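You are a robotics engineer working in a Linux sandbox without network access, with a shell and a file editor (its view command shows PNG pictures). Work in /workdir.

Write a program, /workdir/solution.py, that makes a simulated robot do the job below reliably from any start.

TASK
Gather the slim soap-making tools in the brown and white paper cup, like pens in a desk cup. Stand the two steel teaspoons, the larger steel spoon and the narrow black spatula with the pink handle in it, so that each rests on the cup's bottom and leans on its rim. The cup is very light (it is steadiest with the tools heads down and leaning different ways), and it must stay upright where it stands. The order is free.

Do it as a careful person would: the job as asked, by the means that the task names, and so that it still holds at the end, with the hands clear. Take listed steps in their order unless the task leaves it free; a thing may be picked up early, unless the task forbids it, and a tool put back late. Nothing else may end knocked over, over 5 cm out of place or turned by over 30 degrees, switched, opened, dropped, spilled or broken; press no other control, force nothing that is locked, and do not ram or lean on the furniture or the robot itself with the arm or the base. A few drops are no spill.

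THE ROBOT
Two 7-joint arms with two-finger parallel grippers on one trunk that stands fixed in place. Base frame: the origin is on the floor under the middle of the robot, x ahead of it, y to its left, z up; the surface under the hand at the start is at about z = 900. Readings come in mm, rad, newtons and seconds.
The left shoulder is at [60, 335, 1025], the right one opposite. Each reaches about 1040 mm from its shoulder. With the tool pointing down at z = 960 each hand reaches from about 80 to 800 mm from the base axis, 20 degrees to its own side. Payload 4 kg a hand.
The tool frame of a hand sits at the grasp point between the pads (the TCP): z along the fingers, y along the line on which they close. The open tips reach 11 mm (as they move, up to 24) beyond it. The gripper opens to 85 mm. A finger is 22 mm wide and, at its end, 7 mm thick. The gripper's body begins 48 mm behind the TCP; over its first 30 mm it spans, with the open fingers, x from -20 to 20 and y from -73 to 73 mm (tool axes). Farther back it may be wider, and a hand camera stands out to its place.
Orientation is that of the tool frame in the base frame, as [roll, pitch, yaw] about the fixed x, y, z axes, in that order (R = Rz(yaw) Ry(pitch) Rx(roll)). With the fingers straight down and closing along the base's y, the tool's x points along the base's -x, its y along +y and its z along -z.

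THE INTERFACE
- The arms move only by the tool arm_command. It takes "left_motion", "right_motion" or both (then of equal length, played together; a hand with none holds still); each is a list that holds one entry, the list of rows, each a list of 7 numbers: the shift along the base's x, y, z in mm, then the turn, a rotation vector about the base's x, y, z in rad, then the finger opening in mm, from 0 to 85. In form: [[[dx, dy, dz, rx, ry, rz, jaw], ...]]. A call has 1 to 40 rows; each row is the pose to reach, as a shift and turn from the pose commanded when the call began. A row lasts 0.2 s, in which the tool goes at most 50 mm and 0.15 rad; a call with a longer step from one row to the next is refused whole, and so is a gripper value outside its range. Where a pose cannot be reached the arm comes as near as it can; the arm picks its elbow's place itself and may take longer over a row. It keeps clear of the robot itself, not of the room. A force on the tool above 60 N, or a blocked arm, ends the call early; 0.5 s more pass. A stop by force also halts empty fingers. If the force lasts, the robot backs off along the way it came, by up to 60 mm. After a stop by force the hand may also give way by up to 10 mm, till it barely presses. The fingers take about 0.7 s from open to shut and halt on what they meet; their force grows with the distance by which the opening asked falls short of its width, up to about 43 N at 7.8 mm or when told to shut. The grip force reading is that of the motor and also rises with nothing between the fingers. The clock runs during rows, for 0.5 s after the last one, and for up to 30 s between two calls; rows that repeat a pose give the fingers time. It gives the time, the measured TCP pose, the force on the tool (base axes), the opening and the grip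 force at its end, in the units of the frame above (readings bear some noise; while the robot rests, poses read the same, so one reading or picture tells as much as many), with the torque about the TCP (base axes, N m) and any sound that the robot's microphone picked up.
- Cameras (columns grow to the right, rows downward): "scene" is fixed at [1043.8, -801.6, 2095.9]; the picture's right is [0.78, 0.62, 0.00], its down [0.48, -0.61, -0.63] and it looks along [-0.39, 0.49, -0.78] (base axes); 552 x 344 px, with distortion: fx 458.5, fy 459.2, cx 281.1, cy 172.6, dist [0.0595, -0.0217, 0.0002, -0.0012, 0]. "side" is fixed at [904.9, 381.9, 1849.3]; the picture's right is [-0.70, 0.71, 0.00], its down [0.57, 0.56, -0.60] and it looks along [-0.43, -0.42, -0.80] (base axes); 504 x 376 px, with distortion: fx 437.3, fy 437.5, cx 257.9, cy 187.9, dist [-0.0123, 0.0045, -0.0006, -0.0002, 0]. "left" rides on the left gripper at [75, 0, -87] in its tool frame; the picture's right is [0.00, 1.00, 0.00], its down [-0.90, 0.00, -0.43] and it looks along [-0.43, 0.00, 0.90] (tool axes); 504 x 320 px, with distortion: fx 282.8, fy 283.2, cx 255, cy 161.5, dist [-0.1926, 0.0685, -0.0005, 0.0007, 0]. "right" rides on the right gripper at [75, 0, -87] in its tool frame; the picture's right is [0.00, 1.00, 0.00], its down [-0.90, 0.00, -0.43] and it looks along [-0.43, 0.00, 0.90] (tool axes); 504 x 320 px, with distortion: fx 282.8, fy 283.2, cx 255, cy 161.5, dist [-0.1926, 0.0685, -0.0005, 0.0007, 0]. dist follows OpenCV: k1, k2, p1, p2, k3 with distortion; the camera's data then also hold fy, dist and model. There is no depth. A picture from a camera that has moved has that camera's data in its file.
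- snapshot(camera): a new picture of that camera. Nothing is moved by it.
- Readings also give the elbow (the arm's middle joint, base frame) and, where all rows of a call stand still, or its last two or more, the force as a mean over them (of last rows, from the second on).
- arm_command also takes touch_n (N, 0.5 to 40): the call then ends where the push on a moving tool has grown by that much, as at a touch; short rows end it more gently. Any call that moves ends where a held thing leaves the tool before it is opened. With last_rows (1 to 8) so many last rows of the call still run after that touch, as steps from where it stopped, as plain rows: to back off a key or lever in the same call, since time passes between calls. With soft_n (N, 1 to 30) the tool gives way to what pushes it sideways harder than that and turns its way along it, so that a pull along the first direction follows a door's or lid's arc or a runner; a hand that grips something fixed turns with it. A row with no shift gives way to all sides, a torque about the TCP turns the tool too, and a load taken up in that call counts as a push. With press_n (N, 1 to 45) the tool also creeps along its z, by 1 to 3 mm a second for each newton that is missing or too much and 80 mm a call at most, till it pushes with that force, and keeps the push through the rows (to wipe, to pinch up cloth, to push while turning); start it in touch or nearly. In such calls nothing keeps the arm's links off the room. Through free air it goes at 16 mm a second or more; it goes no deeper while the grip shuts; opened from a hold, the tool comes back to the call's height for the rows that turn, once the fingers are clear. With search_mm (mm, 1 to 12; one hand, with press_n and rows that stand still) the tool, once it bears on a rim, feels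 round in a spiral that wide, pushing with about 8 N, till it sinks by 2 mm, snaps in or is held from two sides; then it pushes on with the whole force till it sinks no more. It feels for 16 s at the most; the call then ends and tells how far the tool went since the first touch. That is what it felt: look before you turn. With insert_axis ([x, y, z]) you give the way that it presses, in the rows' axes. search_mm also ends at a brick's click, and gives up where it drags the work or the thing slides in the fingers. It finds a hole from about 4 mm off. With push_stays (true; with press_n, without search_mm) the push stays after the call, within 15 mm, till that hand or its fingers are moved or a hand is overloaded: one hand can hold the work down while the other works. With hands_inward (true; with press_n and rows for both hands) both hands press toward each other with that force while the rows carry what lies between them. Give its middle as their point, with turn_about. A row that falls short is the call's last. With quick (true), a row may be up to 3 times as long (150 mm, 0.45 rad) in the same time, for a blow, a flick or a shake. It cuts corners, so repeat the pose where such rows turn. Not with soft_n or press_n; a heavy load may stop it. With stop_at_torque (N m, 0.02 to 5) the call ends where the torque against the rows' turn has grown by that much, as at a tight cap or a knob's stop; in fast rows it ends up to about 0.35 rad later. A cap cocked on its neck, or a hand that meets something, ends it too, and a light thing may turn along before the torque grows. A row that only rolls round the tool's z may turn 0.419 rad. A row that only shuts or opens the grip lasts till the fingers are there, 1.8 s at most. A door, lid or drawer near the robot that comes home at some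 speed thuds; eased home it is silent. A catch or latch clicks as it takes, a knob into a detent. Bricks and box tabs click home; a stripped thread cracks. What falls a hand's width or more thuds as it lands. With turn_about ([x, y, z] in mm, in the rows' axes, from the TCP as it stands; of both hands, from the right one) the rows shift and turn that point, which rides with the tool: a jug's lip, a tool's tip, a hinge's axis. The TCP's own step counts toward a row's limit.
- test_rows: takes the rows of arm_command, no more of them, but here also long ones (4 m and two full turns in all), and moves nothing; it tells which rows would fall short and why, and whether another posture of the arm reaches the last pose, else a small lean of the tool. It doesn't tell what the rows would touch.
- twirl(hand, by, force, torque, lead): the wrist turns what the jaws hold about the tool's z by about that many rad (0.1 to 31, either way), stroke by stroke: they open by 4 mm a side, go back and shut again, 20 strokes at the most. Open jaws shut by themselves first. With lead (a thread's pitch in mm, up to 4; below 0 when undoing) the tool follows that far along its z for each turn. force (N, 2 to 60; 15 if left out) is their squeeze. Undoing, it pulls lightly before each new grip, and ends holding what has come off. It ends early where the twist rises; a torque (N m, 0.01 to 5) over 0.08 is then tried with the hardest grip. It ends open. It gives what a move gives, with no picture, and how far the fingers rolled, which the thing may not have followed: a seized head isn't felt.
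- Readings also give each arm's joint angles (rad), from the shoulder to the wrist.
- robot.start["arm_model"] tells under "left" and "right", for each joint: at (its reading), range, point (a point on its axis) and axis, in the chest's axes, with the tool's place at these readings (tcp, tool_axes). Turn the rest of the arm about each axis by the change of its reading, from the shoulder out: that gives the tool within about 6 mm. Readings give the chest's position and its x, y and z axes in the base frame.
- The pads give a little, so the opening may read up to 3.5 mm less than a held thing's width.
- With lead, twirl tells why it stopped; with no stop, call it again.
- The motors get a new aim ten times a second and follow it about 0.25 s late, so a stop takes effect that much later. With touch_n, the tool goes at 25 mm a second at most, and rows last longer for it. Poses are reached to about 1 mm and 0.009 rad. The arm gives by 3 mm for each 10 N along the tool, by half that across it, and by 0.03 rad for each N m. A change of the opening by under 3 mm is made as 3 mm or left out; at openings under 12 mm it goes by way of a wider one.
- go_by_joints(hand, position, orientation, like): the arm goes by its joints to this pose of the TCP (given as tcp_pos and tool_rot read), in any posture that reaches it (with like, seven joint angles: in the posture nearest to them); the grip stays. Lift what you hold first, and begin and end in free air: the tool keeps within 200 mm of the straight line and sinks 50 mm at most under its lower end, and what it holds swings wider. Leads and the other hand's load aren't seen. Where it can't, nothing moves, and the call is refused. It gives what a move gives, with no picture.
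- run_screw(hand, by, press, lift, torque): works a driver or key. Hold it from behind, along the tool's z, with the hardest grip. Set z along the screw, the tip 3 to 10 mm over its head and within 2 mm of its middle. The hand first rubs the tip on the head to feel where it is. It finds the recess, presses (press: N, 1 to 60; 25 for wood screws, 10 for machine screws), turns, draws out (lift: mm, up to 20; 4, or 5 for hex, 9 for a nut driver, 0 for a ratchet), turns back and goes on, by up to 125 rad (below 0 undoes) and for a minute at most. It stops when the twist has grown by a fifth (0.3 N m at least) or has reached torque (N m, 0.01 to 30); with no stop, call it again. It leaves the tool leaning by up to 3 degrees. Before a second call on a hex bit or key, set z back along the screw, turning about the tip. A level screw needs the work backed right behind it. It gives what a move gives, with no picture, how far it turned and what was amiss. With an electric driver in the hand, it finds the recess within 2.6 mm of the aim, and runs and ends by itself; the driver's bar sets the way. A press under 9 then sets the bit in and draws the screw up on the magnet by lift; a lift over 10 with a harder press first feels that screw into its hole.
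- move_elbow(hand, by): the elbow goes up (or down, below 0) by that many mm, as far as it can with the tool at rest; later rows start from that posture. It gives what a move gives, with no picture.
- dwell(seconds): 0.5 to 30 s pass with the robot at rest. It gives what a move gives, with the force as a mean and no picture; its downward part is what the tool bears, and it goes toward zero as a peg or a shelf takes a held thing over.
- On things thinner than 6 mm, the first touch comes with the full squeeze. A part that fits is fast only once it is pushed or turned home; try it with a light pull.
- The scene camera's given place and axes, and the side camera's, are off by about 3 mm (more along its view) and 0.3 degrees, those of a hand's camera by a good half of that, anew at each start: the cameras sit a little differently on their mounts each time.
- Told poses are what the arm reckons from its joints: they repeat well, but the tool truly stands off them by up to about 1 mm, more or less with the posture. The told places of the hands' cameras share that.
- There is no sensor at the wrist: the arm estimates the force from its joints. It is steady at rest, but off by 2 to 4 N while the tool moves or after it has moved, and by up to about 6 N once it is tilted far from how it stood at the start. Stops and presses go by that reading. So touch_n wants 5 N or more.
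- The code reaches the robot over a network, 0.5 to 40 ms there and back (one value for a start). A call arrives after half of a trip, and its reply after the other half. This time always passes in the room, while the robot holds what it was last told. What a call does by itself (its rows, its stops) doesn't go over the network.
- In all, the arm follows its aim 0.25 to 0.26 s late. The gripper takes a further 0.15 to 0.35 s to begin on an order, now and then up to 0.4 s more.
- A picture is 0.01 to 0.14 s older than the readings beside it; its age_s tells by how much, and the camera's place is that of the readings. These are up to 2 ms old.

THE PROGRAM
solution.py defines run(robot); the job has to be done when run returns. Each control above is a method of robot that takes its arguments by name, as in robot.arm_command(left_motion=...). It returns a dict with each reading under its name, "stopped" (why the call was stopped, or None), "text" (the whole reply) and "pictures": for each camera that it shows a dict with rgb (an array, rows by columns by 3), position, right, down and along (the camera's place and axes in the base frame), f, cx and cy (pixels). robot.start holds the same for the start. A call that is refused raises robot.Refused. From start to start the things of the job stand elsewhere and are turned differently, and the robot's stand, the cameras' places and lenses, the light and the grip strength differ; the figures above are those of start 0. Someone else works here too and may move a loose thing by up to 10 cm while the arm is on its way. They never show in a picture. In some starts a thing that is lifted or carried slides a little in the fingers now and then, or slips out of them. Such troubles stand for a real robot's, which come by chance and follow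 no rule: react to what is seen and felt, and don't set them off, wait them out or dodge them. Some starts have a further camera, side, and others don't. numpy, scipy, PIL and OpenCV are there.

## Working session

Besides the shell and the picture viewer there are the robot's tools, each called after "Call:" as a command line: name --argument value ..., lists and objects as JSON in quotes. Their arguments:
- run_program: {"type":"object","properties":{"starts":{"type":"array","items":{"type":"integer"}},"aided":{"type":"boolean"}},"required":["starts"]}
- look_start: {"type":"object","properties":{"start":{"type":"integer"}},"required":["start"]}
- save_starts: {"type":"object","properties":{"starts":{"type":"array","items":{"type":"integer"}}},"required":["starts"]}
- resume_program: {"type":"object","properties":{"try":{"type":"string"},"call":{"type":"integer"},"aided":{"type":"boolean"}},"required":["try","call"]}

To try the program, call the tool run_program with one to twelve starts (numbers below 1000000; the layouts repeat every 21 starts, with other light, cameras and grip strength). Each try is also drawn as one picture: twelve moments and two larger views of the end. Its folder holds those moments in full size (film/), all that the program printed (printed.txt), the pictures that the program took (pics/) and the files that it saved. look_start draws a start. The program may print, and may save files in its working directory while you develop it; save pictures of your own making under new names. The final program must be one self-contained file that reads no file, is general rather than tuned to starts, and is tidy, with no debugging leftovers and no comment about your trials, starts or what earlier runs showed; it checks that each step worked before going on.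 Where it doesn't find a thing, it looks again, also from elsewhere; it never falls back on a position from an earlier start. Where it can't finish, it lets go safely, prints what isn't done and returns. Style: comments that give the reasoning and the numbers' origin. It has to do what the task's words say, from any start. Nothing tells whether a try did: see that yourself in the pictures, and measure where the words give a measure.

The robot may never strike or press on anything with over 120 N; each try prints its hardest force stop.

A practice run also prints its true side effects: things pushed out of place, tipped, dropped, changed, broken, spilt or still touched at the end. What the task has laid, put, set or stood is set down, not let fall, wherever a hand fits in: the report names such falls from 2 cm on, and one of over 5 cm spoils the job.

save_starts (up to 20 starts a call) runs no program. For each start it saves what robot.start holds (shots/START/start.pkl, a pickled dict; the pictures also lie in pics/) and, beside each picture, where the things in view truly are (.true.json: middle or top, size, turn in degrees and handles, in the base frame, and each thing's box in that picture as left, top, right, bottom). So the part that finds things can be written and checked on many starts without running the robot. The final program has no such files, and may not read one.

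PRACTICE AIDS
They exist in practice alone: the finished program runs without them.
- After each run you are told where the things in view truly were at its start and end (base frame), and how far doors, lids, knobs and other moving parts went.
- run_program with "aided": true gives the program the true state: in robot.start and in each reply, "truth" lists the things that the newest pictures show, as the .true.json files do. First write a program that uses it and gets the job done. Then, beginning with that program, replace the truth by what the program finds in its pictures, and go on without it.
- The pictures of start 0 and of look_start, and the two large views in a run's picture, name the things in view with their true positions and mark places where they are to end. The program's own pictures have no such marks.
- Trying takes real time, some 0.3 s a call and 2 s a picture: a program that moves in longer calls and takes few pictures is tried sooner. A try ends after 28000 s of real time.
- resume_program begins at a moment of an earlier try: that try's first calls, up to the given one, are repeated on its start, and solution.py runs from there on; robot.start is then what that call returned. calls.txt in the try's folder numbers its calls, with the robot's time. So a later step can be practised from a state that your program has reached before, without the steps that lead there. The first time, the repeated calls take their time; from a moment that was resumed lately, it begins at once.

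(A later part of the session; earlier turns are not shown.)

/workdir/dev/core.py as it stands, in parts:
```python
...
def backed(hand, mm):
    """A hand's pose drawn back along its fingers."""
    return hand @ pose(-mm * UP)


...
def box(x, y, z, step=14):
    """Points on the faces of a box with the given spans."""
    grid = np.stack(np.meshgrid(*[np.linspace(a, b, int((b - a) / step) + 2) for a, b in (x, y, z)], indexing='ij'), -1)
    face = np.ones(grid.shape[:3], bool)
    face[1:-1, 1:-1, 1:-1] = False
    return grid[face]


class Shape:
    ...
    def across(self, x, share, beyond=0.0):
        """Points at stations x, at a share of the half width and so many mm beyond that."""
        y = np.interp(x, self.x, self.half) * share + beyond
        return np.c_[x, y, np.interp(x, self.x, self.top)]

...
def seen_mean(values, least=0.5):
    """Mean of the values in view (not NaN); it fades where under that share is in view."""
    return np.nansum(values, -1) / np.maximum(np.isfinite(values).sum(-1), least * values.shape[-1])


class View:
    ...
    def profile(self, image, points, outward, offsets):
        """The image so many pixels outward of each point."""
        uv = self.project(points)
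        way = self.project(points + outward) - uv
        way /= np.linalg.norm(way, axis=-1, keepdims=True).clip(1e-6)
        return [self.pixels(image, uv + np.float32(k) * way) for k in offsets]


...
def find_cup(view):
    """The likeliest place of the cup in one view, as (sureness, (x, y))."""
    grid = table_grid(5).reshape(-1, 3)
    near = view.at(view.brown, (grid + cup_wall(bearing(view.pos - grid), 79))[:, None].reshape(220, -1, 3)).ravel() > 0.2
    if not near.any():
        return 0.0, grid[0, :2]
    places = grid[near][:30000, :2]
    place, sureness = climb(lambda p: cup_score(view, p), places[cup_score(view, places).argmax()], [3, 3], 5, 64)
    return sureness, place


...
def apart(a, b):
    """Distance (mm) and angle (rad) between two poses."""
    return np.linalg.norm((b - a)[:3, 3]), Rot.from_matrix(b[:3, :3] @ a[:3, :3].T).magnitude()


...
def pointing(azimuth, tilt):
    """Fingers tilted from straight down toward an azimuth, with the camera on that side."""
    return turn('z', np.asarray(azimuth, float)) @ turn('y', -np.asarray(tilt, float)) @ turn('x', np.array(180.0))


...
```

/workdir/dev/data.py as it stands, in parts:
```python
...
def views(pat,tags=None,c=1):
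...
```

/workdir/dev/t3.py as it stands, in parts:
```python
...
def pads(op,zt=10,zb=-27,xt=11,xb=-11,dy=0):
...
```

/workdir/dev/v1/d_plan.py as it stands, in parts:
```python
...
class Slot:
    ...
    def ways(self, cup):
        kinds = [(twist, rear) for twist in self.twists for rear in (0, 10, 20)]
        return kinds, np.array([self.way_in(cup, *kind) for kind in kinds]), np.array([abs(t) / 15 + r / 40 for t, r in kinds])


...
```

Call:
run_program --starts '[21,23,41,24,48,49,52,60]' --aided true

```text
start 21: the program ran to its end; ended at 432 s after 250 calls; force stops 0; side effects: none; picture: runs/025_start21/film.png
truly, at the start (base frame, mm): mica spoon middle [499.0, 267.0, 907.0], turned 177.0 degrees; used cup top [483.0, 6.0, 905.0], turned 163.0 degrees; teaspoon middle [585.0, 158.0, 907.0], turned 9.0 degrees; spoon middle [559.0, -403.0, 909.0], turned 58.0 degrees; silicone spatula middle [848.0, -112.0, 904.0], turned 54.0 degrees; used paper cup middle [483.0, 6.0, 956.0], turned 163.0 degrees; digital scale tare button middle [694.0, 380.0, 919.0], slid to -0.0 (shut 0.0, open 2.0)
truly, at the end (base frame, mm): mica spoon middle [495.0, -20.0, 974.0], turned 108.0 degrees; used cup top [483.0, 7.0, 905.0], turned 163.0 degrees; teaspoon middle [479.0, -19.0, 972.0], turned 105.0 degrees; spoon middle [499.0, 40.0, 996.0], turned -126.0 degrees; silicone spatula middle [450.0, 20.0, 1018.0], turned 163.0 degrees; used paper cup middle [483.0, 7.0, 956.0], turned 163.0 degrees; nozzle cap middle [704.0, -632.0, 1061.0], turned -70.0 degrees; titanium dioxide bottle middle [704.0, -632.0, 975.0], turned -70.0 degrees; digital scale tare button middle [694.0, 380.0, 919.0], slid to -0.0 (shut 0.0, open 2.0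)
truly, parts that move: digital scale tare button slides from 0 (shut) to 2 (open) mm: -0 at the start, -0 to -0 on the way, -0 at the end; timer dial turns from 0 (shut) to 355 (open) degrees: 0 at the start, 0 to 0 on the way, 0 at the end
the teaspoon has moved

start 23: the program ran to its end; ended at 420 s after 239 calls; force stops 0; side effects: none; picture: runs/025_start23/film.png
truly, at the start (base frame, mm): mica spoon middle [490.0, 205.0, 907.0], turned -55.0 degrees; used cup top [751.0, 51.0, 905.0], turned 125.0 degrees; teaspoon middle [538.0, -66.0, 907.0], turned 138.0 degrees; spoon middle [516.0, -242.0, 909.0], turned 99.0 degrees; silicone spatula middle [683.0, -236.0, 904.0], turned 153.0 degrees; used paper cup middle [751.0, 51.0, 956.0], turned 125.0 degrees
truly, at the end (base frame, mm): mica spoon middle [776.0, 36.0, 973.0], turned 170.0 degrees; used cup top [751.0, 51.0, 905.0], turned 125.0 degrees; teaspoon middle [755.0, 26.0, 972.0], turned 124.0 degrees; spoon middle [757.0, 87.0, 996.0], turned -113.0 degrees; silicone spatula middle [716.0, 52.0, 1016.0], turned -176.0 degrees; used paper cup middle [751.0, 51.0, 956.0], turned 125.0 degrees; nozzle cap middle [704.0, -632.0, 1061.0], turned -70.0 degrees; titanium dioxide bottle middle [704.0, -632.0, 975.0], turned -70.0 degrees
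truly, parts that move: digital scale tare button slides from 0 (shut) to 2 (open) mm: -0 at the start, -0 to -0 on the way, -0 at the end; timer dial turns from 0 (shut) to 355 (open) degrees: 0 at the start, 0 to 0 on the way, 0 at the end
the larger spoon is no longer where it was

start 41: the program ran to its end; ended at 428 s after 228 calls; force stops 0; side effects: none; picture: runs/025_start41/film.png
truly, at the start (base frame, mm): mica spoon middle [504.0, 433.0, 907.0], turned -170.0 degrees; used cup top [614.0, -17.0, 905.0], turned -1.0 degrees; teaspoon middle [525.0, 311.0, 907.0], turned -152.0 degrees; spoon middle [397.0, -76.0, 909.0], turned 124.0 degrees; silicone spatula middle [480.0, -316.0, 904.0], turned -129.0 degrees; used paper cup middle [614.0, -17.0, 956.0], turned -1.0 degrees; digital scale tare button middle [644.0, 480.0, 919.0], slid to -0.0 (shut 0.0, open 2.0); digital scale middle [730.0, 535.0, 909.0], turned -90.0 degrees
truly, at the end (base frame, mm): mica spoon middle [616.0, -45.0, 973.0], turned 121.0 degrees; used cup top [615.0, -18.0, 905.0], turned -1.0 degrees; teaspoon middle [632.0, -43.0, 974.0], turned 146.0 degrees; spoon middle [631.0, 15.0, 996.0], turned -126.0 degrees; silicone spatula middle [582.0, -4.0, 1019.0], turned 164.0 degrees; used paper cup middle [615.0, -18.0, 956.0], turned -1.0 degrees; nozzle cap middle [654.0, -532.0, 1061.0], turned -70.0 degrees; titanium dioxide bottle middle [654.0, -532.0, 975.0], turned -70.0 degrees; digital scale tare button middle [644.0, 480.0, 919.0], slid to -0.0 (shut 0.0, open 2.0)
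truly, parts that move: digital scale tare button slides from 0 (shut) to 2 (open) mm: -0 at the start, -0 to -0 on the way, -0 at the end; timer dial turns from 0 (shut) to 355 (open) degrees: 0 at the start, 0 to 0 on the way, 0 at the end

start 24: the program ran to its end; ended at 471 s after 260 calls; force stops 0; side effects: none; picture: runs/025_start24/film.png
truly, at the start (base frame, mm): mica spoon middle [669.0, -6.0, 907.0], turned -7.0 degrees; used cup top [886.0, 0.0, 905.0], turned -123.0 degrees; teaspoon middle [629.0, 86.0, 907.0], turned -16.0 degrees; spoon middle [606.0, -186.0, 909.0], turned -173.0 degrees; silicone spatula middle [610.0, -323.0, 904.0], turned 149.0 degrees; used paper cup middle [886.0, 0.0, 956.0], turned -123.0 degrees
truly, at the end (base frame, mm): mica spoon middle [879.0, -26.0, 972.0], turned 102.0 degrees; used cup top [887.0, 0.0, 905.0], turned -123.0 degrees; teaspoon middle [902.0, -26.0, 974.0], turned 153.0 degrees; spoon middle [908.0, 30.0, 996.0], turned -134.0 degrees; silicone spatula middle [857.0, 19.0, 1018.0], turned 153.0 degrees; used paper cup middle [887.0, 0.0, 956.0], turned -123.0 degrees; nozzle cap middle [754.0, -582.0, 1061.0], turned -70.0 degrees
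truly, parts that move: digital scale tare button slides from 0 (shut) to 2 (open) mm: -0 at the start, -0 to -0 on the way, -0 at the end; timer dial turns from 0 (shut) to 355 (open) degrees: 0 at the start, 0 to 0 on the way, 0 at the end
the teaspoon has turned on edge in the fingers

start 48: the program ran to its end; ended at 384 s after 223 calls; force stops 0; side effects: none; picture: runs/025_start48/film.png
truly, at the start (base frame, mm): mica spoon middle [742.0, 211.0, 907.0], turned -2.0 degrees; teaspoon middle [553.0, 265.0, 907.0], turned 69.0 degrees; spoon middle [431.0, 50.0, 909.0], turned -135.0 degrees; silicone spatula middle [706.0, -147.0, 904.0], turned 174.0 degrees; used paper cup middle [619.0, 70.0, 956.0], turned 85.0 degrees
truly, at the end (base frame, mm): mica spoon middle [610.0, 47.0, 972.0], turned 91.0 degrees; teaspoon middle [627.0, 41.0, 974.0], turned 123.0 degrees; spoon middle [645.0, 95.0, 996.0], turned -146.0 degrees; silicone spatula middle [591.0, 93.0, 1017.0], turned 144.0 degrees; used paper cup middle [619.0, 70.0, 956.0], turned 86.0 degrees; nozzle cap middle [704.0, -532.0, 1061.0], turned -70.0 degrees; titanium dioxide bottle middle [704.0, -532.0, 975.0], turned -70.0 degrees
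truly, parts that move: digital scale tare button slides from 0 (shut) to 2 (open) mm: -0 at the start, -0 to -0 on the way, -0 at the end; timer dial turns from 0 (shut) to 355 (open) degrees: 0 at the start, 0 to 0 on the way, 0 at the end

start 49: the program ran to its end; ended at 545 s after 309 calls; force stops 0; side effects: none; picture: runs/025_start49/film.png
truly, at the start (base frame, mm): mica spoon middle [387.0, 193.0, 907.0], turned -160.0 degrees; used cup top [750.0, -26.0, 905.0], turned 177.0 degrees; teaspoon middle [641.0, 115.0, 907.0], turned -51.0 degrees; spoon middle [522.0, -41.0, 909.0], turned 40.0 degrees; silicone spatula middle [414.0, -420.0, 904.0], turned -128.0 degrees; used paper cup middle [750.0, -26.0, 956.0], turned 177.0 degrees
truly, at the end (base frame, mm): mica spoon middle [748.0, -54.0, 973.0], turned 49.0 degrees; teaspoon middle [736.0, -47.0, 972.0], turned 47.0 degrees; spoon middle [778.0, -3.0, 996.0], turned -152.0 degrees; silicone spatula middle [724.0, -3.0, 1019.0], turned 144.0 degrees; used paper cup middle [751.0, -27.0, 956.0], turned 177.0 degrees; nozzle cap middle [654.0, -632.0, 1061.0], turned -70.0 degrees; titanium dioxide bottle middle [654.0, -632.0, 975.0], turned -70.0 degrees
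truly, parts that move: digital scale tare button slides from 0 (shut) to 2 (open) mm: -0 at the start, -0 to -0 on the way, -0 at the end; timer dial turns from 0 (shut) to 355 (open) degrees: 0 at the start, 0 to 0 on the way, 0 at the end
the teaspoon slipped out of the fingers
the larger spoon slipped out of the fingers

start 52: the program ran to its end; ended at 429 s after 263 calls; force stops 0; side effects: none; picture: runs/025_start52/film.png
truly, at the start (base frame, mm): mica spoon middle [452.0, 221.0, 907.0], turned 148.0 degrees; teaspoon middle [430.0, 42.0, 907.0], turned 102.0 degrees; spoon middle [445.0, -357.0, 909.0], turned 148.0 degrees; silicone spatula middle [616.0, -171.0, 904.0], turned -170.0 degrees; used paper cup middle [540.0, -69.0, 956.0], turned 81.0 degrees; nozzle cap middle [654.0, -582.0, 1061.0], turned -70.0 degrees
truly, at the end (base frame, mm): mica spoon middle [549.0, -98.0, 974.0], turned 131.0 degrees; teaspoon middle [528.0, -91.0, 972.0], turned 73.0 degrees; spoon middle [569.0, -46.0, 996.0], turned -153.0 degrees; silicone spatula middle [515.0, -45.0, 1019.0], turned 144.0 degrees; used paper cup middle [541.0, -70.0, 956.0], turned 81.0 degrees; nozzle cap middle [654.0, -582.0, 1061.0], turned -70.0 degrees; titanium dioxide bottle middle [654.0, -582.0, 975.0], turned -70.0 degrees
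truly, parts that move: digital scale tare button slides from 0 (shut) to 2 (open) mm: -0 at the start, -0 to -0 on the way, -0 at the end; timer dial turns from 0 (shut) to 355 (open) degrees: 0 at the start, 0 to 0 on the way, 0 at the end
the teaspoon slipped out of the fingers
the larger spoon slipped out of the fingers

start 60: the program ran to its end; ended at 511 s after 293 calls; force stops 0; side effects: none; picture: runs/025_start60/film.png
truly, at the start (base frame, mm): mica spoon middle [592.0, 185.0, 907.0], turned 33.0 degrees; used cup top [678.0, -232.0, 905.0], turned -138.0 degrees; teaspoon middle [554.0, 68.0, 907.0], turned 15.0 degrees; spoon middle [487.0, -292.0, 909.0], turned -126.0 degrees; silicone spatula middle [598.0, -522.0, 904.0], turned -91.0 degrees; used paper cup middle [678.0, -232.0, 956.0], turned -138.0 degrees; digital scale tare button middle [694.0, 380.0, 919.0], slid to -0.0 (shut 0.0, open 2.0)
truly, at the end (base frame, mm): mica spoon middle [666.0, -255.0, 972.0], turned 84.0 degrees; used cup top [679.0, -232.0, 905.0], turned -138.0 degrees; teaspoon middle [688.0, -260.0, 973.0], turned 141.0 degrees; spoon middle [705.0, -205.0, 996.0], turned -145.0 degrees; silicone spatula middle [652.0, -208.0, 1017.0], turned 144.0 degrees; used paper cup middle [679.0, -232.0, 956.0], turned -138.0 degrees; nozzle cap middle [704.0, -632.0, 1061.0], turned -70.0 degrees; titanium dioxide bottle middle [704.0, -632.0, 975.0], turned -70.0 degrees
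truly, parts that move: digital scale tare button slides from 0 (shut) to 2 (open) mm: -0 at the start, -0 to -0 on the way, -0 at the end; timer dial turns from 0 (shut) to 355 (open) degrees: 0 at the start, 0 to 0 on the way, 0 at the end
the teaspoon slipped out of the fingers
the teaspoon slipped out of the fingers
the teaspoon slipped out of the fingers
```

```bash
cd /workdir/dev; python3 sm.py '025*'
```

```text
== 025_start21 cup [483.0, 7.0] tilt 0 | mica r30 az-66 z69 f-2 t81 | teas r26 az-99 z67 f-3 t77 | spoo r37 az64 z91 f-4 t76 | sili r35 az158 z113 f-3 t94
     172.9 setback the teaspoon has moved #35
    minq 0.44 minfound 1.46 afters [0.3, 0.3, 0.3, 0.3]
== 025_start23 cup [751.0, 51.0] tilt 0 | mica r29 az-31 z68 f-2 t81 | teas r25 az-81 z67 f-3 t77 | spoo r36 az81 z91 f-5 t77 | sili r35 az178 z111 f-3 t90
     251.5 setback the larger spoon is no longer where it was #43
    minq 0.34 minfound 1.41 afters [0.3, 0.29, 0.2, 0.3]
== 025_start24 cup [887.0, 0.0] tilt 0 | mica r27 az-107 z67 f-3 t78 | teas r30 az-60 z69 f-3 t82 | spoo r37 az55 z91 f-4 t77 | sili r36 az148 z113 f-3 t93
     176.8 setback the teaspoon has turned on edge in the fingers #33
     202.9 laid [530. 0. 90.] #33
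     319.7 REFUSED go_by_joints it found no way there; nothing moved
    minq 0.48 minfound 1.45 afters [0.29, 0.25, 0.3, 0.3]
== 025_start41 cup [615.0, -18.0] tilt 0 | mica r27 az-88 z68 f-3 t80 | teas r30 az-56 z69 f-2 t81 | spoo r37 az64 z91 f-4 t76 | sili r36 az157 z114 f-2 t90
    minq 0.46 minfound 1.43 afters [0.3, 0.3, 0.3, 0.3]
== 025_start48 cup [619.0, 70.0] tilt 0 | mica r25 az-111 z67 f-4 t77 | teas r30 az-75 z69 f-2 t81 | spoo r36 az44 z91 f-4 t76 | sili r36 az141 z112 f-3 t89
     129.1 fill teaspoon 8.95 0.99 right tilt 54 cam 1 False #26
     332.8 held right open 12.1 E [-5.2 -0.5 -0.7] tilt 1.02 E [-5.4 -0.4 -1.4] tilt -0.36 #60
     346.5 REFUSED go_by_joints it found no way there; nothing moved
    minq 0.55 minfound 1.36 afters [0.29, 0.24, 0.3, 0.3]
== 025_start49 cup [751.0, -27.0] tilt 0 | mica r27 az-96 z68 f-4 t81 | teas r25 az-127 z67 f-3 t76 | spoo r36 az42 z91 f-4 t77 | sili r36 az138 z114 f-2 t91
     134.2 setback the teaspoon slipped out of the fingers #35
     222.9 fill teaspoon 5.68 0.09 left tilt -1 cam -1 False #50
     303.9 down 0.43 right open 2.9 E [-0.5 -4.5 -0.3] tilt 0.13 
     338.7 setback the larger spoon slipped out of the fingers #70
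     484.4 REFUSED go_by_joints it found no way there; nothing moved
     490.1 REFUSED go_by_joints it found no way there; nothing moved
    minq 0.53 minfound 1.47 afters [0.29, 0.29, 0.3, 0.3]
== 025_start52 cup [541.0, -70.0] tilt 0 | mica r29 az-74 z69 f-2 t82 | teas r25 az-122 z67 f-3 t76 | spoo r37 az41 z91 f-4 t77 | sili r36 az136 z114 f-2 t90
     153.7 setback the teaspoon slipped out of the fingers #33
     251.5 setback the larger spoon slipped out of the fingers #53
     333.5 fill spatula 16.21 0.69 right tilt 1 cam 1 False #67
    minq 0.49 minfound 1.50 afters [0.3, 0.26, 0.3, 0.3]
== 025_start60 cup [679.0, -232.0] tilt 0 | mica r26 az-119 z67 f-3 t77 | teas r29 az-72 z68 f-3 t82 | spoo r37 az46 z91 f-4 t76 | sili r36 az138 z112 f-3 t94
     167.1 setback the teaspoon slipped out of the fingers #32
     201.6 setback the teaspoon slipped out of the fingers #39
     234.6 setback the teaspoon slipped out of the fingers #46
    minq 0.48 minfound 1.40 afters [0.28, 0.27, 0.3, 0.3]
```

View /workdir/runs/025_start49/film.png

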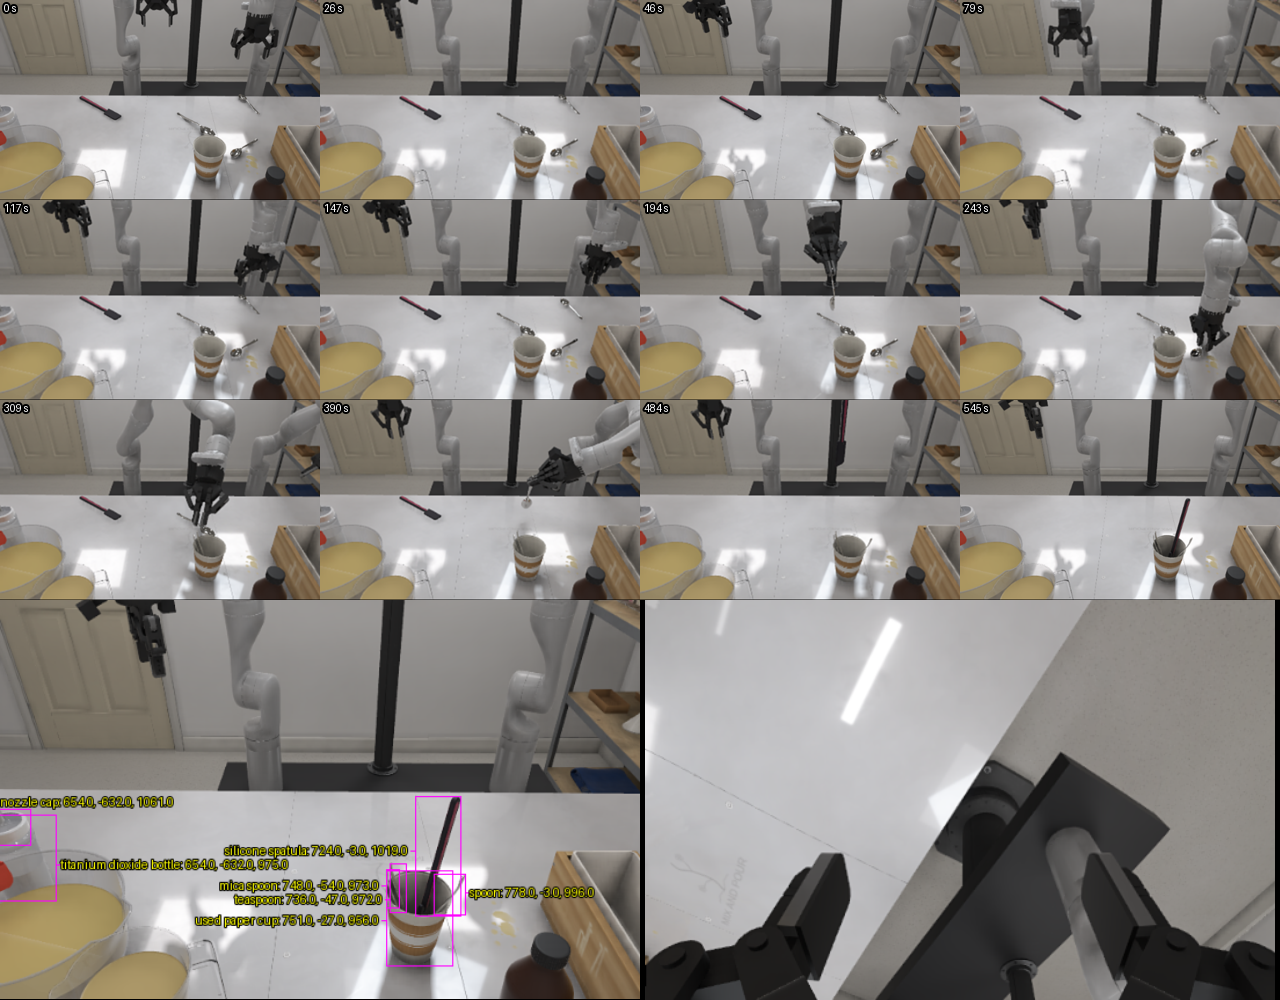

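```bash
cd /workdir/dev; mkdir -p v2; cp a_shapes.py b_vision.py c_arm.py d_plan.py e_job.py core.py z_dev.py v2/
cat > a_shapes.py <<'E'
"""Stand two teaspoons, a larger spoon and a spatula in a paper cup, heads down and leaning different ways.

The tools lie flat, so a hand can only take them by the edges of the handle, near their balance point. That hold
would end up inside the cup, and it lets the thin handle roll. So each tool changes hands: the other hand takes the
end of the handle by its faces and lowers it into the cup, while the first hand's camera looks on. The cup is too
light to be felt, so all that happens near it goes by sight, and each tool has a slot that the others leave free.

There is no depth: things are found by projecting their known outlines into the pictures. Lengths are in mm, angles
in degrees unless rad is said. Poses are 4 x 4 matrices; a grasp is the hand's pose in the frame of the held tool.
"""
import cv2
import numpy as np
from scipy import ndimage
from scipy.spatial import cKDTree
from scipy.spatial.transform import Rotation as Rot

UP = np.array([0.0, 0.0, 1.0])

# From the robot's description; the hand camera's place and its right, down and along are in the tool frame.
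TABLE = 900.0
FULL_JAW = 85.0
TIP = 24.0  # how far the shut fingers reach beyond the TCP
CAMERA_PLACE = np.array([75.0, 0.0, -87.0])
CAMERA_AXES = np.array([[0, 1, 0], [-0.902, 0, -0.431], [-0.431, 0, 0.902]])

PICK_JAW = 26  # the widest handle and 7 mm on each side: narrow enough to get down between neighbours
MEET_JAW = 66  # wide, as a hand camera can't tell how far a tool has sagged toward the fingers that come for it
EMPTY = 0.8  # an opening under this holds nothing: the thinnest part of a handle reads 2.7 mm
REGRASP_COST = 3.0  # of laying a tool down and taking it anew; an easy pick costs under 1, a tight one about 5

# How far a held tool can shift along (mm) and turn about (degrees) its own x, y and z between the pads.
EDGE_PLAY = (2.5, 1.0, 0.7, 6, 1.5, 1.5)  # held by its edges it rolls
CURVED_PLAY = (2.5, 2.5, 1.2, 1, 1.5, 4)  # held by its faces it swings in the plane of the pads,
FLAT_PLAY = (4.0, 2.5, 0.5, 0.5, 0.5, 4)  # and flat faces keep it in that plane better than curved ones


# Geometry

def unit(v):
    return v / np.linalg.norm(v, axis=-1, keepdims=True)


def heading(azimuth):
    """Level unit vector(s) for an azimuth."""
    a = np.radians(azimuth)
    return np.stack([np.cos(a), np.sin(a), 0 * a], -1)


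def bearing(v):
    """The azimuth of vector(s)."""
    return np.degrees(np.arctan2(v[..., 1], v[..., 0]))


def pose(p, R=np.eye(3)):
    """Pose(s) from position(s) and rotation matrix or matrices."""
    p = np.asarray(p, float)
    T = np.zeros(np.broadcast_shapes(p.shape[:-1], R.shape[:-2]) + (4, 4))
    T[..., :3, :3], T[..., :3, 3], T[..., 3, 3] = R, p, 1
    return T


def spin(axis, rad):
    """Rotation matrix or matrices about 'x', 'y' or 'z'."""
    i, j, k = np.roll([1, 2, 0], -'xyz'.index(axis))
    R = np.zeros(np.shape(rad) + (3, 3))
    R[..., i, i] = R[..., j, j] = np.cos(rad)
    R[..., j, i], R[..., i, j], R[..., k, k] = np.sin(rad), -np.sin(rad), 1
    return R


def turn(axis, degrees):
    return spin(axis, np.radians(degrees))


def frame(a, b):
    """The rotation whose x points along a and whose y points toward b."""
    a = unit(a)
    b = unit(b - a * (a @ b))
    return np.c_[a, b, np.cross(a, b)]


def pointing(azimuth, tilt):
    """Fingers tilted from straight down toward an azimuth, with the camera on that side."""
    return turn('z', azimuth) @ turn('y', -tilt) @ turn('x', 180)


def flat(spot):
    """Pose(s) of a thing that lies on the table at a spot: (x, y, azimuth)."""
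    spot = np.asarray(spot, float)
    return pose(spot * [1, 1, 0] + TABLE * UP, turn('z', spot[..., 2]))


def apply(T, points):
    return points @ np.swapaxes(T[..., :3, :3], -1, -2) + T[..., None, :3, 3]


def moved(T, shift):
    return pose(T[..., :3, 3] + shift, T[..., :3, :3])


def backed(hand, mm):
    """A hand's pose drawn back along its fingers."""
    return hand @ pose(-mm * UP)


def apart(a, b):
    """Distance (mm) and angle (rad) between two poses."""
    return np.linalg.norm((b - a)[:3, 3]), Rot.from_matrix(b[:3, :3] @ a[:3, :3].T).magnitude()


def chain(waypoints, mm, rad):
    """Poses in steps of at most so many mm and rad along the straight ways between the waypoints, but the first."""
    legs = []
    for a, b in zip(waypoints, waypoints[1:]):
        n = int(max(np.divide(apart(a, b), (mm, rad)))) + 1
        shares = np.arange(1, n + 1)[:, None] / n
        swings = Rot.from_rotvec(shares * Rot.from_matrix(b[:3, :3] @ a[:3, :3].T).as_rotvec())
        legs.append(pose(a[:3, 3] + shares * (b - a)[:3, 3], swings.as_matrix() @ a[:3, :3]))
    return np.concatenate(legs)


def rod_distance(points, a, b, radius):
    """How far points are from a round-ended rod between a and b."""
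    share = ((points - a) @ (b - a) / ((b - a) @ (b - a))).clip(0, 1)
    return np.linalg.norm(points - a - share[..., None] * (b - a), axis=-1) - radius


def box(x, y, z, step=14):
    """Points on the faces of a box with the given spans."""
    ticks = [np.linspace(a, b, int((b - a) / step) + 2) for a, b in (x, y, z)]
    grid = np.stack(np.meshgrid(*ticks, indexing='ij'), -1)
    face = np.ones(grid.shape[:3], bool)
    face[1:-1, 1:-1, 1:-1] = False
    return grid[face]


def table_grid(step):
    """Points on the table, as far as the arms reach and a little beyond."""
    x, y = np.meshgrid(np.arange(150, 1250, step), np.arange(-850, 850, step), indexing='ij')
    return np.stack([x, y, 0 * x + TABLE], -1).astype(float)


# The shapes of the things, measured in close pictures of the hand cameras

class Shape:
    """A kind of tool as it lies face up: x toward its head, z up, the origin on the table under its middle.

    profile: rows of x, half the width there and the height of that edge, from the handle's end to the head's tip
    neck, balance: the x at which the head begins, and the x of the centre of mass
    width, thick: the opening on the handle's edges at the balance point, and on its faces at the end
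    hold: where the pads take the handle's end: the distance from that end, the height and the handle's slope
    over: how far the finger tips reach beyond the handle's middle line in that hold
    hook: for each row, how much farther back it lies on the left side, where the head is lopsided
    slim: the outline's width in the air, as a share of that on the table
    face_down: the pose in which it lies when turned over, if that looks different
    """

    def __init__(self, name, profile, *, neck, balance, width, thick, hold, over, hook=0.0, slim=1.0, face_down=None):
        self.name, self.neck, self.balance, self.width, self.thick = name, neck, balance, width, thick
        self.over, self.slim = over, slim
        self.x, self.half, self.top = profile.T
        self.end, self.tip = self.x[0], self.x[-1]
        self.head = (self.neck + self.tip) / 2
        self.hold = pose([self.end + hold[0], 0, hold[1]], turn('y', hold[2]))
        self.rests = [np.eye(4)] + ([] if face_down is None else [face_down])

        ring = np.vstack([np.c_[self.x - hook, self.half, self.top], profile[::-1] * [1, -1, 1]])
        length = np.r_[0, np.cumsum(np.linalg.norm(np.diff(ring, axis=0), axis=1))]
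        stations = np.linspace(1, length[-1] - 1, 140)
        behind, self.outline, ahead = [np.stack([np.interp(stations + step, length, c) for c in ring.T], -1)
                                       for step in (-1, 0, 1)]
        self.outward = unit(np.cross(UP, ahead - behind))
        # Only the few points that face lengthwise fix a long thing's place along itself, so they count more.
        self.weight = 1 + 3 * np.abs(self.outward[:, 0])

    def across(self, x, share, beyond=0.0):
        """Points at stations x, at a share of the half width and so many mm beyond that."""
        y = np.interp(x, self.x, self.half) * share + beyond
        return np.c_[x, y, np.interp(x, self.x, self.top)]

    def rods(self, T):
        """Handle and head at a pose, each as a rod: (end, end, radius)."""
        head = self.half.max()
        a, b, c, d = apply(T, self.across([self.end + 4, self.neck, self.neck + head, self.tip - head], 0))
        return [(a, b, self.half[2] + 2), (c, d, head)]


def spoon(name, scale, **handle):
    """Both kinds of spoon have one form, 140 mm long at scale 1. Turned over, it rests on its tip and its end."""
    profile = np.array([(-69.5, 0, 2), (-68.5, 3, 2), (-65, 4.2, 2), (-52, 4.1, 1.5), (-42, 3.8, 3), (-30, 3.2, 5.5),
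                        (-15, 2.6, 8.7), (0, 2, 11.5), (15, 1.9, 13.5), (23, 2.1, 13), (25.5, 3.2, 12), (28, 6.8, 11),
                        (32, 10.7, 11), (38, 13.45, 11), (45, 14.4, 11), (52, 13.6, 11), (60, 11, 11), (66, 7, 10.5),
                        (69.5, 3, 10.5), (70.3, 0, 10.5)])
    return Shape(name, scale * profile, neck=25 * scale, balance=5 * scale,
                 face_down=pose(14.4 * scale * UP, turn('y', 3.5) @ turn('x', 180)), **handle)


# The holds lie near enough to the handles' ends for the pads to stay above the rim of the cup.
TEASPOON = spoon('teaspoon', 1.0, width=6.2, thick=3.5, hold=(11, 1.4, 0.2), over=8)
SPOON = spoon('larger spoon', 1.35, width=6.6, thick=3.7, hold=(22, 1.6, -3.3), over=12)
SPATULA = Shape('spatula', np.array([(-117.5, 0, 5), (-116, 4.8, 5), (-111, 8.2, 5), (47.5, 5.5, 5), (51, 14, 3),
                                     (53.5, 16.8, 4), (110, 16.8, 4), (115.5, 15, 4), (117.5, 10.5, 4), (117.6, 0, 4)]),
                neck=47.5, balance=20, width=12.5, thick=8, hold=(32, 4, 0), over=14,
                hook=(0, 0, 0, -0.5, 8.5, 8.5, 0, 0, 0, 0), slim=0.915)

CUP_HEIGHT, CUP_FLOOR = 112.0, 5.0  # of its rim and of its inner bottom, over the table
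CUP_FOOT, CUP_RIM = 30.7, 43.2  # outer radii
CUP_BANDS = ((23, 41), (70, 88))  # the heights between which it is brown


def cup_wall(azimuth, height):
    """Points on the cup's outside, from the middle of its foot."""
    height = np.asarray(height, float)[..., None]
    return heading(azimuth) * (CUP_FOOT + (CUP_RIM - CUP_FOOT) * height / CUP_HEIGHT) + height * UP


def finger_boxes(opening):
    """One finger and its linkage as boxes in the tool frame. The tip draws back by 13 mm as it opens."""
    g = opening / 2
    tip = TIP - 13 * (opening / FULL_JAW) ** 2
    parts = [((-11, 11), (g, g + 7), (tip - 38, tip)), ((-11, 11), (g + 7, g + 14), (tip - 38, tip - 7)),
             ((-19, 19), (g * 0.6, g + 20), (-50, tip - 37))]
    for t in np.linspace(0, 1, 5):
        y, z = (1 - t) * (g + 30) + t * (62 + g / 4), (1 - t) * (tip - 44) - t * 62
        parts.append(((-14, 14), (y - 18, y), (z - 12, z)))
    return parts


def hand_points(opening, step=40):
    """Points on the fingers, the gripper's body, the wrist, and the camera with its bracket, in the tool frame."""
    finger = np.vstack([box(*part, step) for part in finger_boxes(opening)])
    wrist = [heading(np.arange(0, 360, 36.0)) * 44 + z * UP for z in range(-95, -340, -35)]
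    return np.vstack([finger, finger * [1, -1, 1], box((-19, 19), (-42, 42), (-92, -48), 45), *wrist,
                      box((64, 100), (-20, 20), (-118, -82), 25), box((44, 80), (-20, 20), (-170, -130), 45),
                      box((-55, -28), (-18, 18), (-120, -78), 45)])
E
cat > b_vision.py <<'E'


# Seeing. Brightness and colours are logarithms of ratios to the picture's median, which is the bare grey table, so
# neither the light nor a camera's colour cast matters. Scores run up to about 1 for a perfect match.

def climb(score, x, spread, rounds=12, n=120):
    """Maximise score(rows of parameters) by sampling round the best eighth so far: (parameters, their score)."""
    rng = np.random.default_rng(0)
    x, root = np.array(x, float), np.diag(np.array(spread, float))
    for _ in range(rounds):
        tries = x + rng.normal(size=(n, len(x))) @ root.T
        best = tries[np.argsort(-score(tries))[:n // 8]] - x
        root = np.linalg.cholesky(0.8 * best.T @ best / len(best) + 0.2 * root @ root.T)
        x = x + best.mean(0)
    return x, float(score(x[None])[0])


def seen_mean(values, least=0.5):
    """Mean of the values in view (not NaN); it fades where under that share is in view."""
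    return np.nansum(values, -1) / np.maximum(np.isfinite(values).sum(-1), least * values.shape[-1])


class View:
    """One picture with its camera. What the fingers hide, given as (hand's pose, opening), reads as NaN."""

    def __init__(self, picture, hand=None, mount=CAMERA_PLACE, fingers=()):
        self.lens = picture
        self.pos = np.array(picture['position']) if hand is None else hand[:3, 3] + hand[:3, :3] @ mount
        self.axes = np.array([picture['right'], picture['down'], picture['along']])
        # The blur and the offset keep grain in the dark parts from passing for colour.
        rgb = cv2.GaussianBlur(picture['rgb'].astype(np.float32), (0, 0), 0.6) + 8
        hidden = self.covered(rgb.shape[:2], fingers)
        rgb /= np.median(rgb[~hidden], axis=0)
        rgb[hidden] = np.nan
        r, g, b = np.log(rgb).transpose(2, 0, 1)
        self.bright = np.log(rgb.mean(2))
        self.darkest = cv2.erode(np.nan_to_num(self.bright), np.ones((3, 3)))
        self.darkest[hidden] = np.nan
        self.green = np.exp(g)  # both the black and the pink of the spatula are dark in it
        self.brown = np.clip(np.minimum(r - b, 2 * (g - b)), 0, 0.8) * np.clip((r - g) / 0.15, 0, 1)
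        self.pink = np.clip(np.minimum(r - g, 2 * (b - g) + 0.2), 0, 0.5)
        self.colour = np.maximum(np.abs(r - g), np.abs(r - b))

    def covered(self, size, fingers):
        mask = np.zeros(size, np.uint8)
        for hand, opening in fingers:
            for part in finger_boxes(opening):
                for side in (1, -1):
                    points = apply(hand, box(*part) * [1, side, 1])
                    points = points[unit(points - self.pos) @ self.axes[2] > 0.3]
                    if len(points):
                        cv2.fillConvexPoly(mask, cv2.convexHull(self.project(points).round().astype(np.int32)), 1)
        return cv2.dilate(mask, np.ones((3, 3))) > 0

    def project(self, points):
        """The pixels of points, by OpenCV's lens model; far outside the picture its polynomial is held constant."""
        d = (points - self.pos) @ self.axes.T
        z = np.maximum(d[..., 2], 1e-3)
        x, y = d[..., 0] / z, d[..., 1] / z
        k1, k2, p1, p2, k3 = self.lens['dist']
        r2 = np.minimum(x * x + y * y, 1.8)
        k = 1 + r2 * (k1 + r2 * (k2 + r2 * k3))
        u = self.lens['f'] * (x * k + 2 * p1 * x * y + p2 * (r2 + 2 * x * x)) + self.lens['cx']
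        v = self.lens['fy'] * (y * k + 2 * p2 * x * y + p1 * (r2 + 2 * y * y)) + self.lens['cy']
        return np.stack([u, v], -1).clip(-999, 9999).astype(np.float32)

    @staticmethod
    def pixels(image, uv):
        rows = uv.reshape(len(uv), -1, 2)
        return cv2.remap(image, rows, None, cv2.INTER_LINEAR, borderValue=np.nan).reshape(uv.shape[:-1])

    def at(self, image, points):
        """The image where these points show."""
        return self.pixels(image, self.project(points))

    def profile(self, image, points, outward, offsets):
        """The image so many pixels outward of each point."""
        uv = self.project(points)
        way = self.project(points + outward) - uv
        way /= np.linalg.norm(way, axis=-1, keepdims=True).clip(1e-6)
        return [self.pixels(image, uv + np.float32(k) * way) for k in offsets]


def fit_mount(picture, hand, opening):
    """Where the camera truly sits on the hand (its given place is about 2 mm off), by the edges of the open fingers."""
    g = opening / 2 - 0.3
    # One finger's edges against the table, each as (from, to, outward, number of points).
    lines = [((10, g + 1.5, 9.2), (10, g + 6, 9.2), (0, 0, 1), 8), ((8, g, 9.2), (-7, g, 9.2), (0, -1, 0), 8),
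             ((-10, g, 5), (-10, g, -24), (0, -1, 0), 10), ((10, g + 7, 8), (10, g + 7, 2), (0, 1, 0), 4),
             ((-10, g + 1, -26.5), (-10, g + 3, -26.5), (0, 0, -1), 4)]
    points = np.vstack([np.linspace(a, b, n) * [1, s, 1] for a, b, _, n in lines for s in (1, -1)])
    outward = np.vstack([np.tile(o, (n, 1)) * [1, s, 1] for _, _, o, n in lines for s in (1, -1)]) @ hand[:3, :3].T
    view, error = View(picture, hand), np.zeros(3)

    def score(shifts):
        inner, outer = view.profile(view.bright, apply(hand, points - shifts[:, None]), outward, (-width, width))
        return seen_mean(np.tanh((outer - inner) / 0.7))

    for width, spread in ((4, 2.5), (1, 0.7)):
        error, _ = climb(score, error, [spread] * 3)
    return CAMERA_PLACE + error


def body_score(view, shape, poses):
    """How well a whole body of this shape, with bare table round it, shows at each pose."""
    def at(image, x, share=0, beyond=0):
        return view.at(image, apply(poses, shape.across(x, share, beyond)))

    def contrast(x, shares, gap, may_glint):
        inside = np.tanh(np.array([at(view.darkest, x, s) for s in shares]) / -0.5).mean(0)
        sides = [at(view.bright, x, s, s * gap) for s in (1, -1)]
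        if may_glint:
            inside = np.maximum(inside, np.tanh((at(view.bright, x) - np.maximum(*sides).clip(0)) / 0.4))
        return seen_mean(inside + (np.minimum(*sides) + 0.15).clip(-1, 0), 0.8).clip(1e-3)

    # Steel mostly mirrors the darker room, but a flat handle may mirror a lamp along its whole length.
    handle = contrast(np.linspace(shape.end + 4, shape.neck - 12, 14), (-0.5, 0.5), 7, True)
    head = contrast(np.linspace(shape.neck + 7, shape.tip - 5, 7), (-0.8, -0.4, 0.4, 0.8), 9, False)
    # What goes on beyond either end is a longer thing; and only the spatula is pink.
    ends = at(view.bright, [shape.end - 7, shape.tip + 8, shape.end - 14, shape.tip + 15])
    longer = np.nan_to_num((ends + 0.3).clip(-1, 0), nan=-0.3).mean(-1)
    pink = seen_mean(at(view.pink, np.linspace(shape.end + 8, shape.neck - 5, 12)))
    return np.sqrt(handle * head) + longer + (0.6 * pink - 0.2 if shape is SPATULA else -2 * pink)


def edges(view, shape, poses, width):
    """For each point of the outline, how well it lies on an edge, taken over so many pixels to each side."""
    points, outward = apply(poses, shape.outline), shape.outward @ np.swapaxes(poses[:, :3, :3], 1, 2)
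    if shape is SPATULA:
        inner, outer = view.profile(view.green, points, outward, (-width, width))
        return np.tanh(4 * (outer - inner))
    # Steel may be lighter or darker than the table and has mirrored edges within: its own edge is calm outside.
    deep, inner, outer, far = view.profile(view.bright, points, outward, (-width - 1.5, -width, width, width + 2))
    step = np.tanh((outer - inner) / 0.3)
    contrast = np.maximum(np.abs(step), 0.7 * np.tanh(np.abs(outer - deep) / 0.3))
    return 0.9 * contrast + 0.1 * step - 0.2 * width * np.tanh(np.abs(far - outer) / 0.3)


def edge_score(view, shape, poses, width):
    """The outline's weighted score. Hidden points get a low, even one, so they neither draw a fit nor repel it."""
    return np.nan_to_num(edges(view, shape, poses, width), nan=0.2) @ shape.weight / shape.weight.sum()


def fit_tool(view, shape, rest, guess, spread=5.0):
    """A lying tool's spot near a guess, also where only part of it shows, and the score of that part."""
    def score(spots):
        # With both ends out of view nothing but the guess fixes it lengthwise.
        return edge_score(view, shape, flat(spots) @ rest, width) - 0.001 * ((spots - guess) @ heading(guess[2])) ** 2

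    tries = guess + np.random.default_rng(0).normal(size=(int(60 * spread ** 2), 3)) * [spread, spread, 0.7 * spread]
    width, fits = 2, []
    for spot in tries[np.argsort(-score(tries))[:int(spread)]]:
        for width, steps, n in ((1.5, [2, 2, 1], 96), (1, [0.7, 0.7, 0.4], 64)):
            spot, fit = climb(score, spot, steps, 6, n)
        fits.append((fit, spot))
    spot = max(fits, key=lambda fit: fit[0])[1]
    return spot, float(seen_mean(edges(view, shape, flat([spot]) @ rest, 1.5), 0.3)[0])


def fit_rest(views, shape, guess):
    """Whether a tool lies face up or down, by the parallax between views: its (rest, spot)."""
    def score(spots):
        return sum(edge_score(view, shape, flat(spots) @ rest, width) for view in views)

    fits = []
    for rest in shape.rests:
        spot = fit_tool(views[-1], shape, rest, guess)[0]
        for width in (2.5, 1.5):
            spot, fit = climb(score, spot, [width, width, width / 2], 6, 96)
        # A bowl's rim is sharper than its rounded back, which gives face up a head start of about 0.03.
        fits.append((fit - 0.015 * rest[2, 2], rest, spot))
    return max(fits, key=lambda fit: fit[0])[1:]


def fit_held(view, shape, hand, grasp, play):
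    """The grasp as a view shows it, within the tool's play about the middle of the pads (14 mm beyond the TCP)."""
    pivot = pose(apply(grasp, np.array([[0, 0, 14]]))[0])

    def grasps(x):
        x = x * np.array(play)
        slide = pose(x[:, :3], Rot.from_rotvec(x[:, 3:], degrees=True).as_matrix())
        return pivot @ slide @ np.linalg.inv(pivot) @ grasp

    def score(x):
        poses = hand @ np.linalg.inv(grasps(x)) @ np.diag([1, shape.slim, 1, 1])
        return edge_score(view, shape, poses, width) - 0.01 * (x ** 2).sum(1)

    x = np.zeros(6)
    for width, share in ((3, 1.2), (1.8, 0.5), (1, 0.25)):
        x, _ = climb(score, x, [share] * 6, 10, 160)
    return grasps(x[None])[0]


def find_tools(view):
    """What may be tools in one view, as (sureness, shape, spot); sureness is the body's plus the outline's score."""
    # A head is a dark blob, some 30 mm across; its handle may point any way.
    grid = table_grid(3)
    dark = np.nan_to_num(-view.at(view.darkest, grid + 8 * UP)).clip(0, 0.8)
    blob = ndimage.gaussian_filter(dark, 3) - ndimage.gaussian_filter(dark, 11)
    peaks = (blob == ndimage.maximum_filter(blob, 9)) & (blob > 0.12)
    azimuth = np.arange(0, 360, 3.0)

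    def score(spots):
        return body_score(view, shape, flat(spots))

    found = []
    for head in grid[peaks][np.argsort(-blob[peaks])[:40]]:
        for shape in (TEASPOON, SPOON, SPATULA):
            spots = np.vstack([(head - heading(azimuth) * (shape.head + slide)) * [1, 1, 0] + azimuth[:, None] * UP
                               for slide in ((-18, -6, 6, 18) if shape is SPATULA else (-5, 5))])
            scores = score(spots)
            if scores.max() > 0.25:
                spot, _ = climb(score, spots[scores.argmax()], [4, 4, 3], 5)
                spot, quality = fit_tool(view, shape, shape.rests[0], spot, 1.5)
                found.append((float(score([spot])[0]) + quality, shape, spot))
    return found


def cup_score(view, places):
    """How well the brown and white bands of an upright cup show at each (x, y)."""
    foot = np.c_[places[:, :2], np.full(len(places), TABLE)]
    facing = bearing(view.pos - foot)[:, None] + np.linspace(-50, 50, 7)
    low, middle, high, top = [view.at(view.brown, foot[:, None] + cup_wall(facing, z)) for z in (32, 55.5, 79, 101)]
    return seen_mean(np.minimum(low, high).clip(0, 0.5) - np.maximum(middle, top), 0.8) / 0.5


def find_cup(view):
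    """The likeliest place of the cup in one view, as (sureness, (x, y))."""
    grid = table_grid(5)
    brown = view.at(view.brown, grid + cup_wall(bearing(view.pos - grid), np.mean(CUP_BANDS[1]))) > 0.2
    if not brown.any():
        return 0.0, grid[0, 0, :2]
    places = grid[brown][:30000, :2]  # cv2.remap takes 32767 rows at most
    place, sureness = climb(lambda p: cup_score(view, p), places[cup_score(view, places).argmax()], [3, 3], 5, 64)
    return sureness, place


def fit_cup(view, place):
    """The cup's (x, y) near a guess, from the edges of its bands and the bright line of its rim, and its score."""
    around = heading(np.arange(0, 360, 9.0))

    def score(places):
        foot = np.c_[places, np.full(len(places), TABLE)][:, None]
        facing = bearing(view.pos - foot) + np.linspace(-55, 55, 15)
        steps = []
        for band in CUP_BANDS:
            for height, way in zip(band, (-1, 1)):
                inner, outer = view.profile(view.brown, foot + cup_wall(facing, height), way * UP, (-width, width))
                steps.append(inner - outer)
        lip = foot + (CUP_RIM - 0.2) * around + (CUP_HEIGHT - 0.7) * UP
        inner, rim, outer = view.profile(view.bright, lip, around, (-2, 0, 2))
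        return seen_mean(np.hstack(steps), 0.8) + 0.3 * seen_mean(np.tanh((2 * rim - inner - outer) / 0.2))

    place, _ = climb(lambda p: cup_score(view, p), place, [6, 6], 6, 64)
    for width in (2, 1):
        place, _ = climb(score, place, [width, width], 6, 64)
    return place, float(cup_score(view, place[None])[0])


def new_handle(before, after, cup, tool):
    """How much two like views differ (0 to 0.3) where the tool should now cross the rim, give or take 40 degrees."""
    shape, axis = tool.shape, np.r_[cup, 0]
    handle = apply(tool.stands, shape.across(np.linspace(shape.tip - 135, shape.tip - 100, 10), 0))
    points = apply(pose(axis, turn('z', np.arange(-40, 41, 2.0))), handle - axis)
    change = np.abs(after.at(after.bright, points) - before.at(before.bright, points))
    return float(seen_mean(change.clip(0, 0.3)).max())


def shade(view):
    """How much darker each pixel is than a smooth, robust fit of the bare table's brightness."""
    y, x = np.meshgrid(*[np.linspace(-1, 1, n) for n in view.bright.shape], indexing='ij')
    terms = np.stack([x ** i * y ** j for i in range(3) for j in range(3 - i)], -1)
    grey = view.colour[::6, ::6] < 0.12
    a, b = terms[::6, ::6][grey], view.bright[::6, ::6][grey]
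    fit = np.r_[np.percentile(b, 60), np.zeros(5)]
    for scale in (0.3, 0.2, 0.15, 0.1, 0.1, 0.08, 0.08):
        weight = np.exp(-((b - a @ fit) / scale) ** 2 / 2)
        fit = np.linalg.lstsq(a * weight[:, None], b * weight, rcond=None)[0]
    return (terms @ fit - view.bright).astype(np.float32)
E
```

```text
(no output)
```

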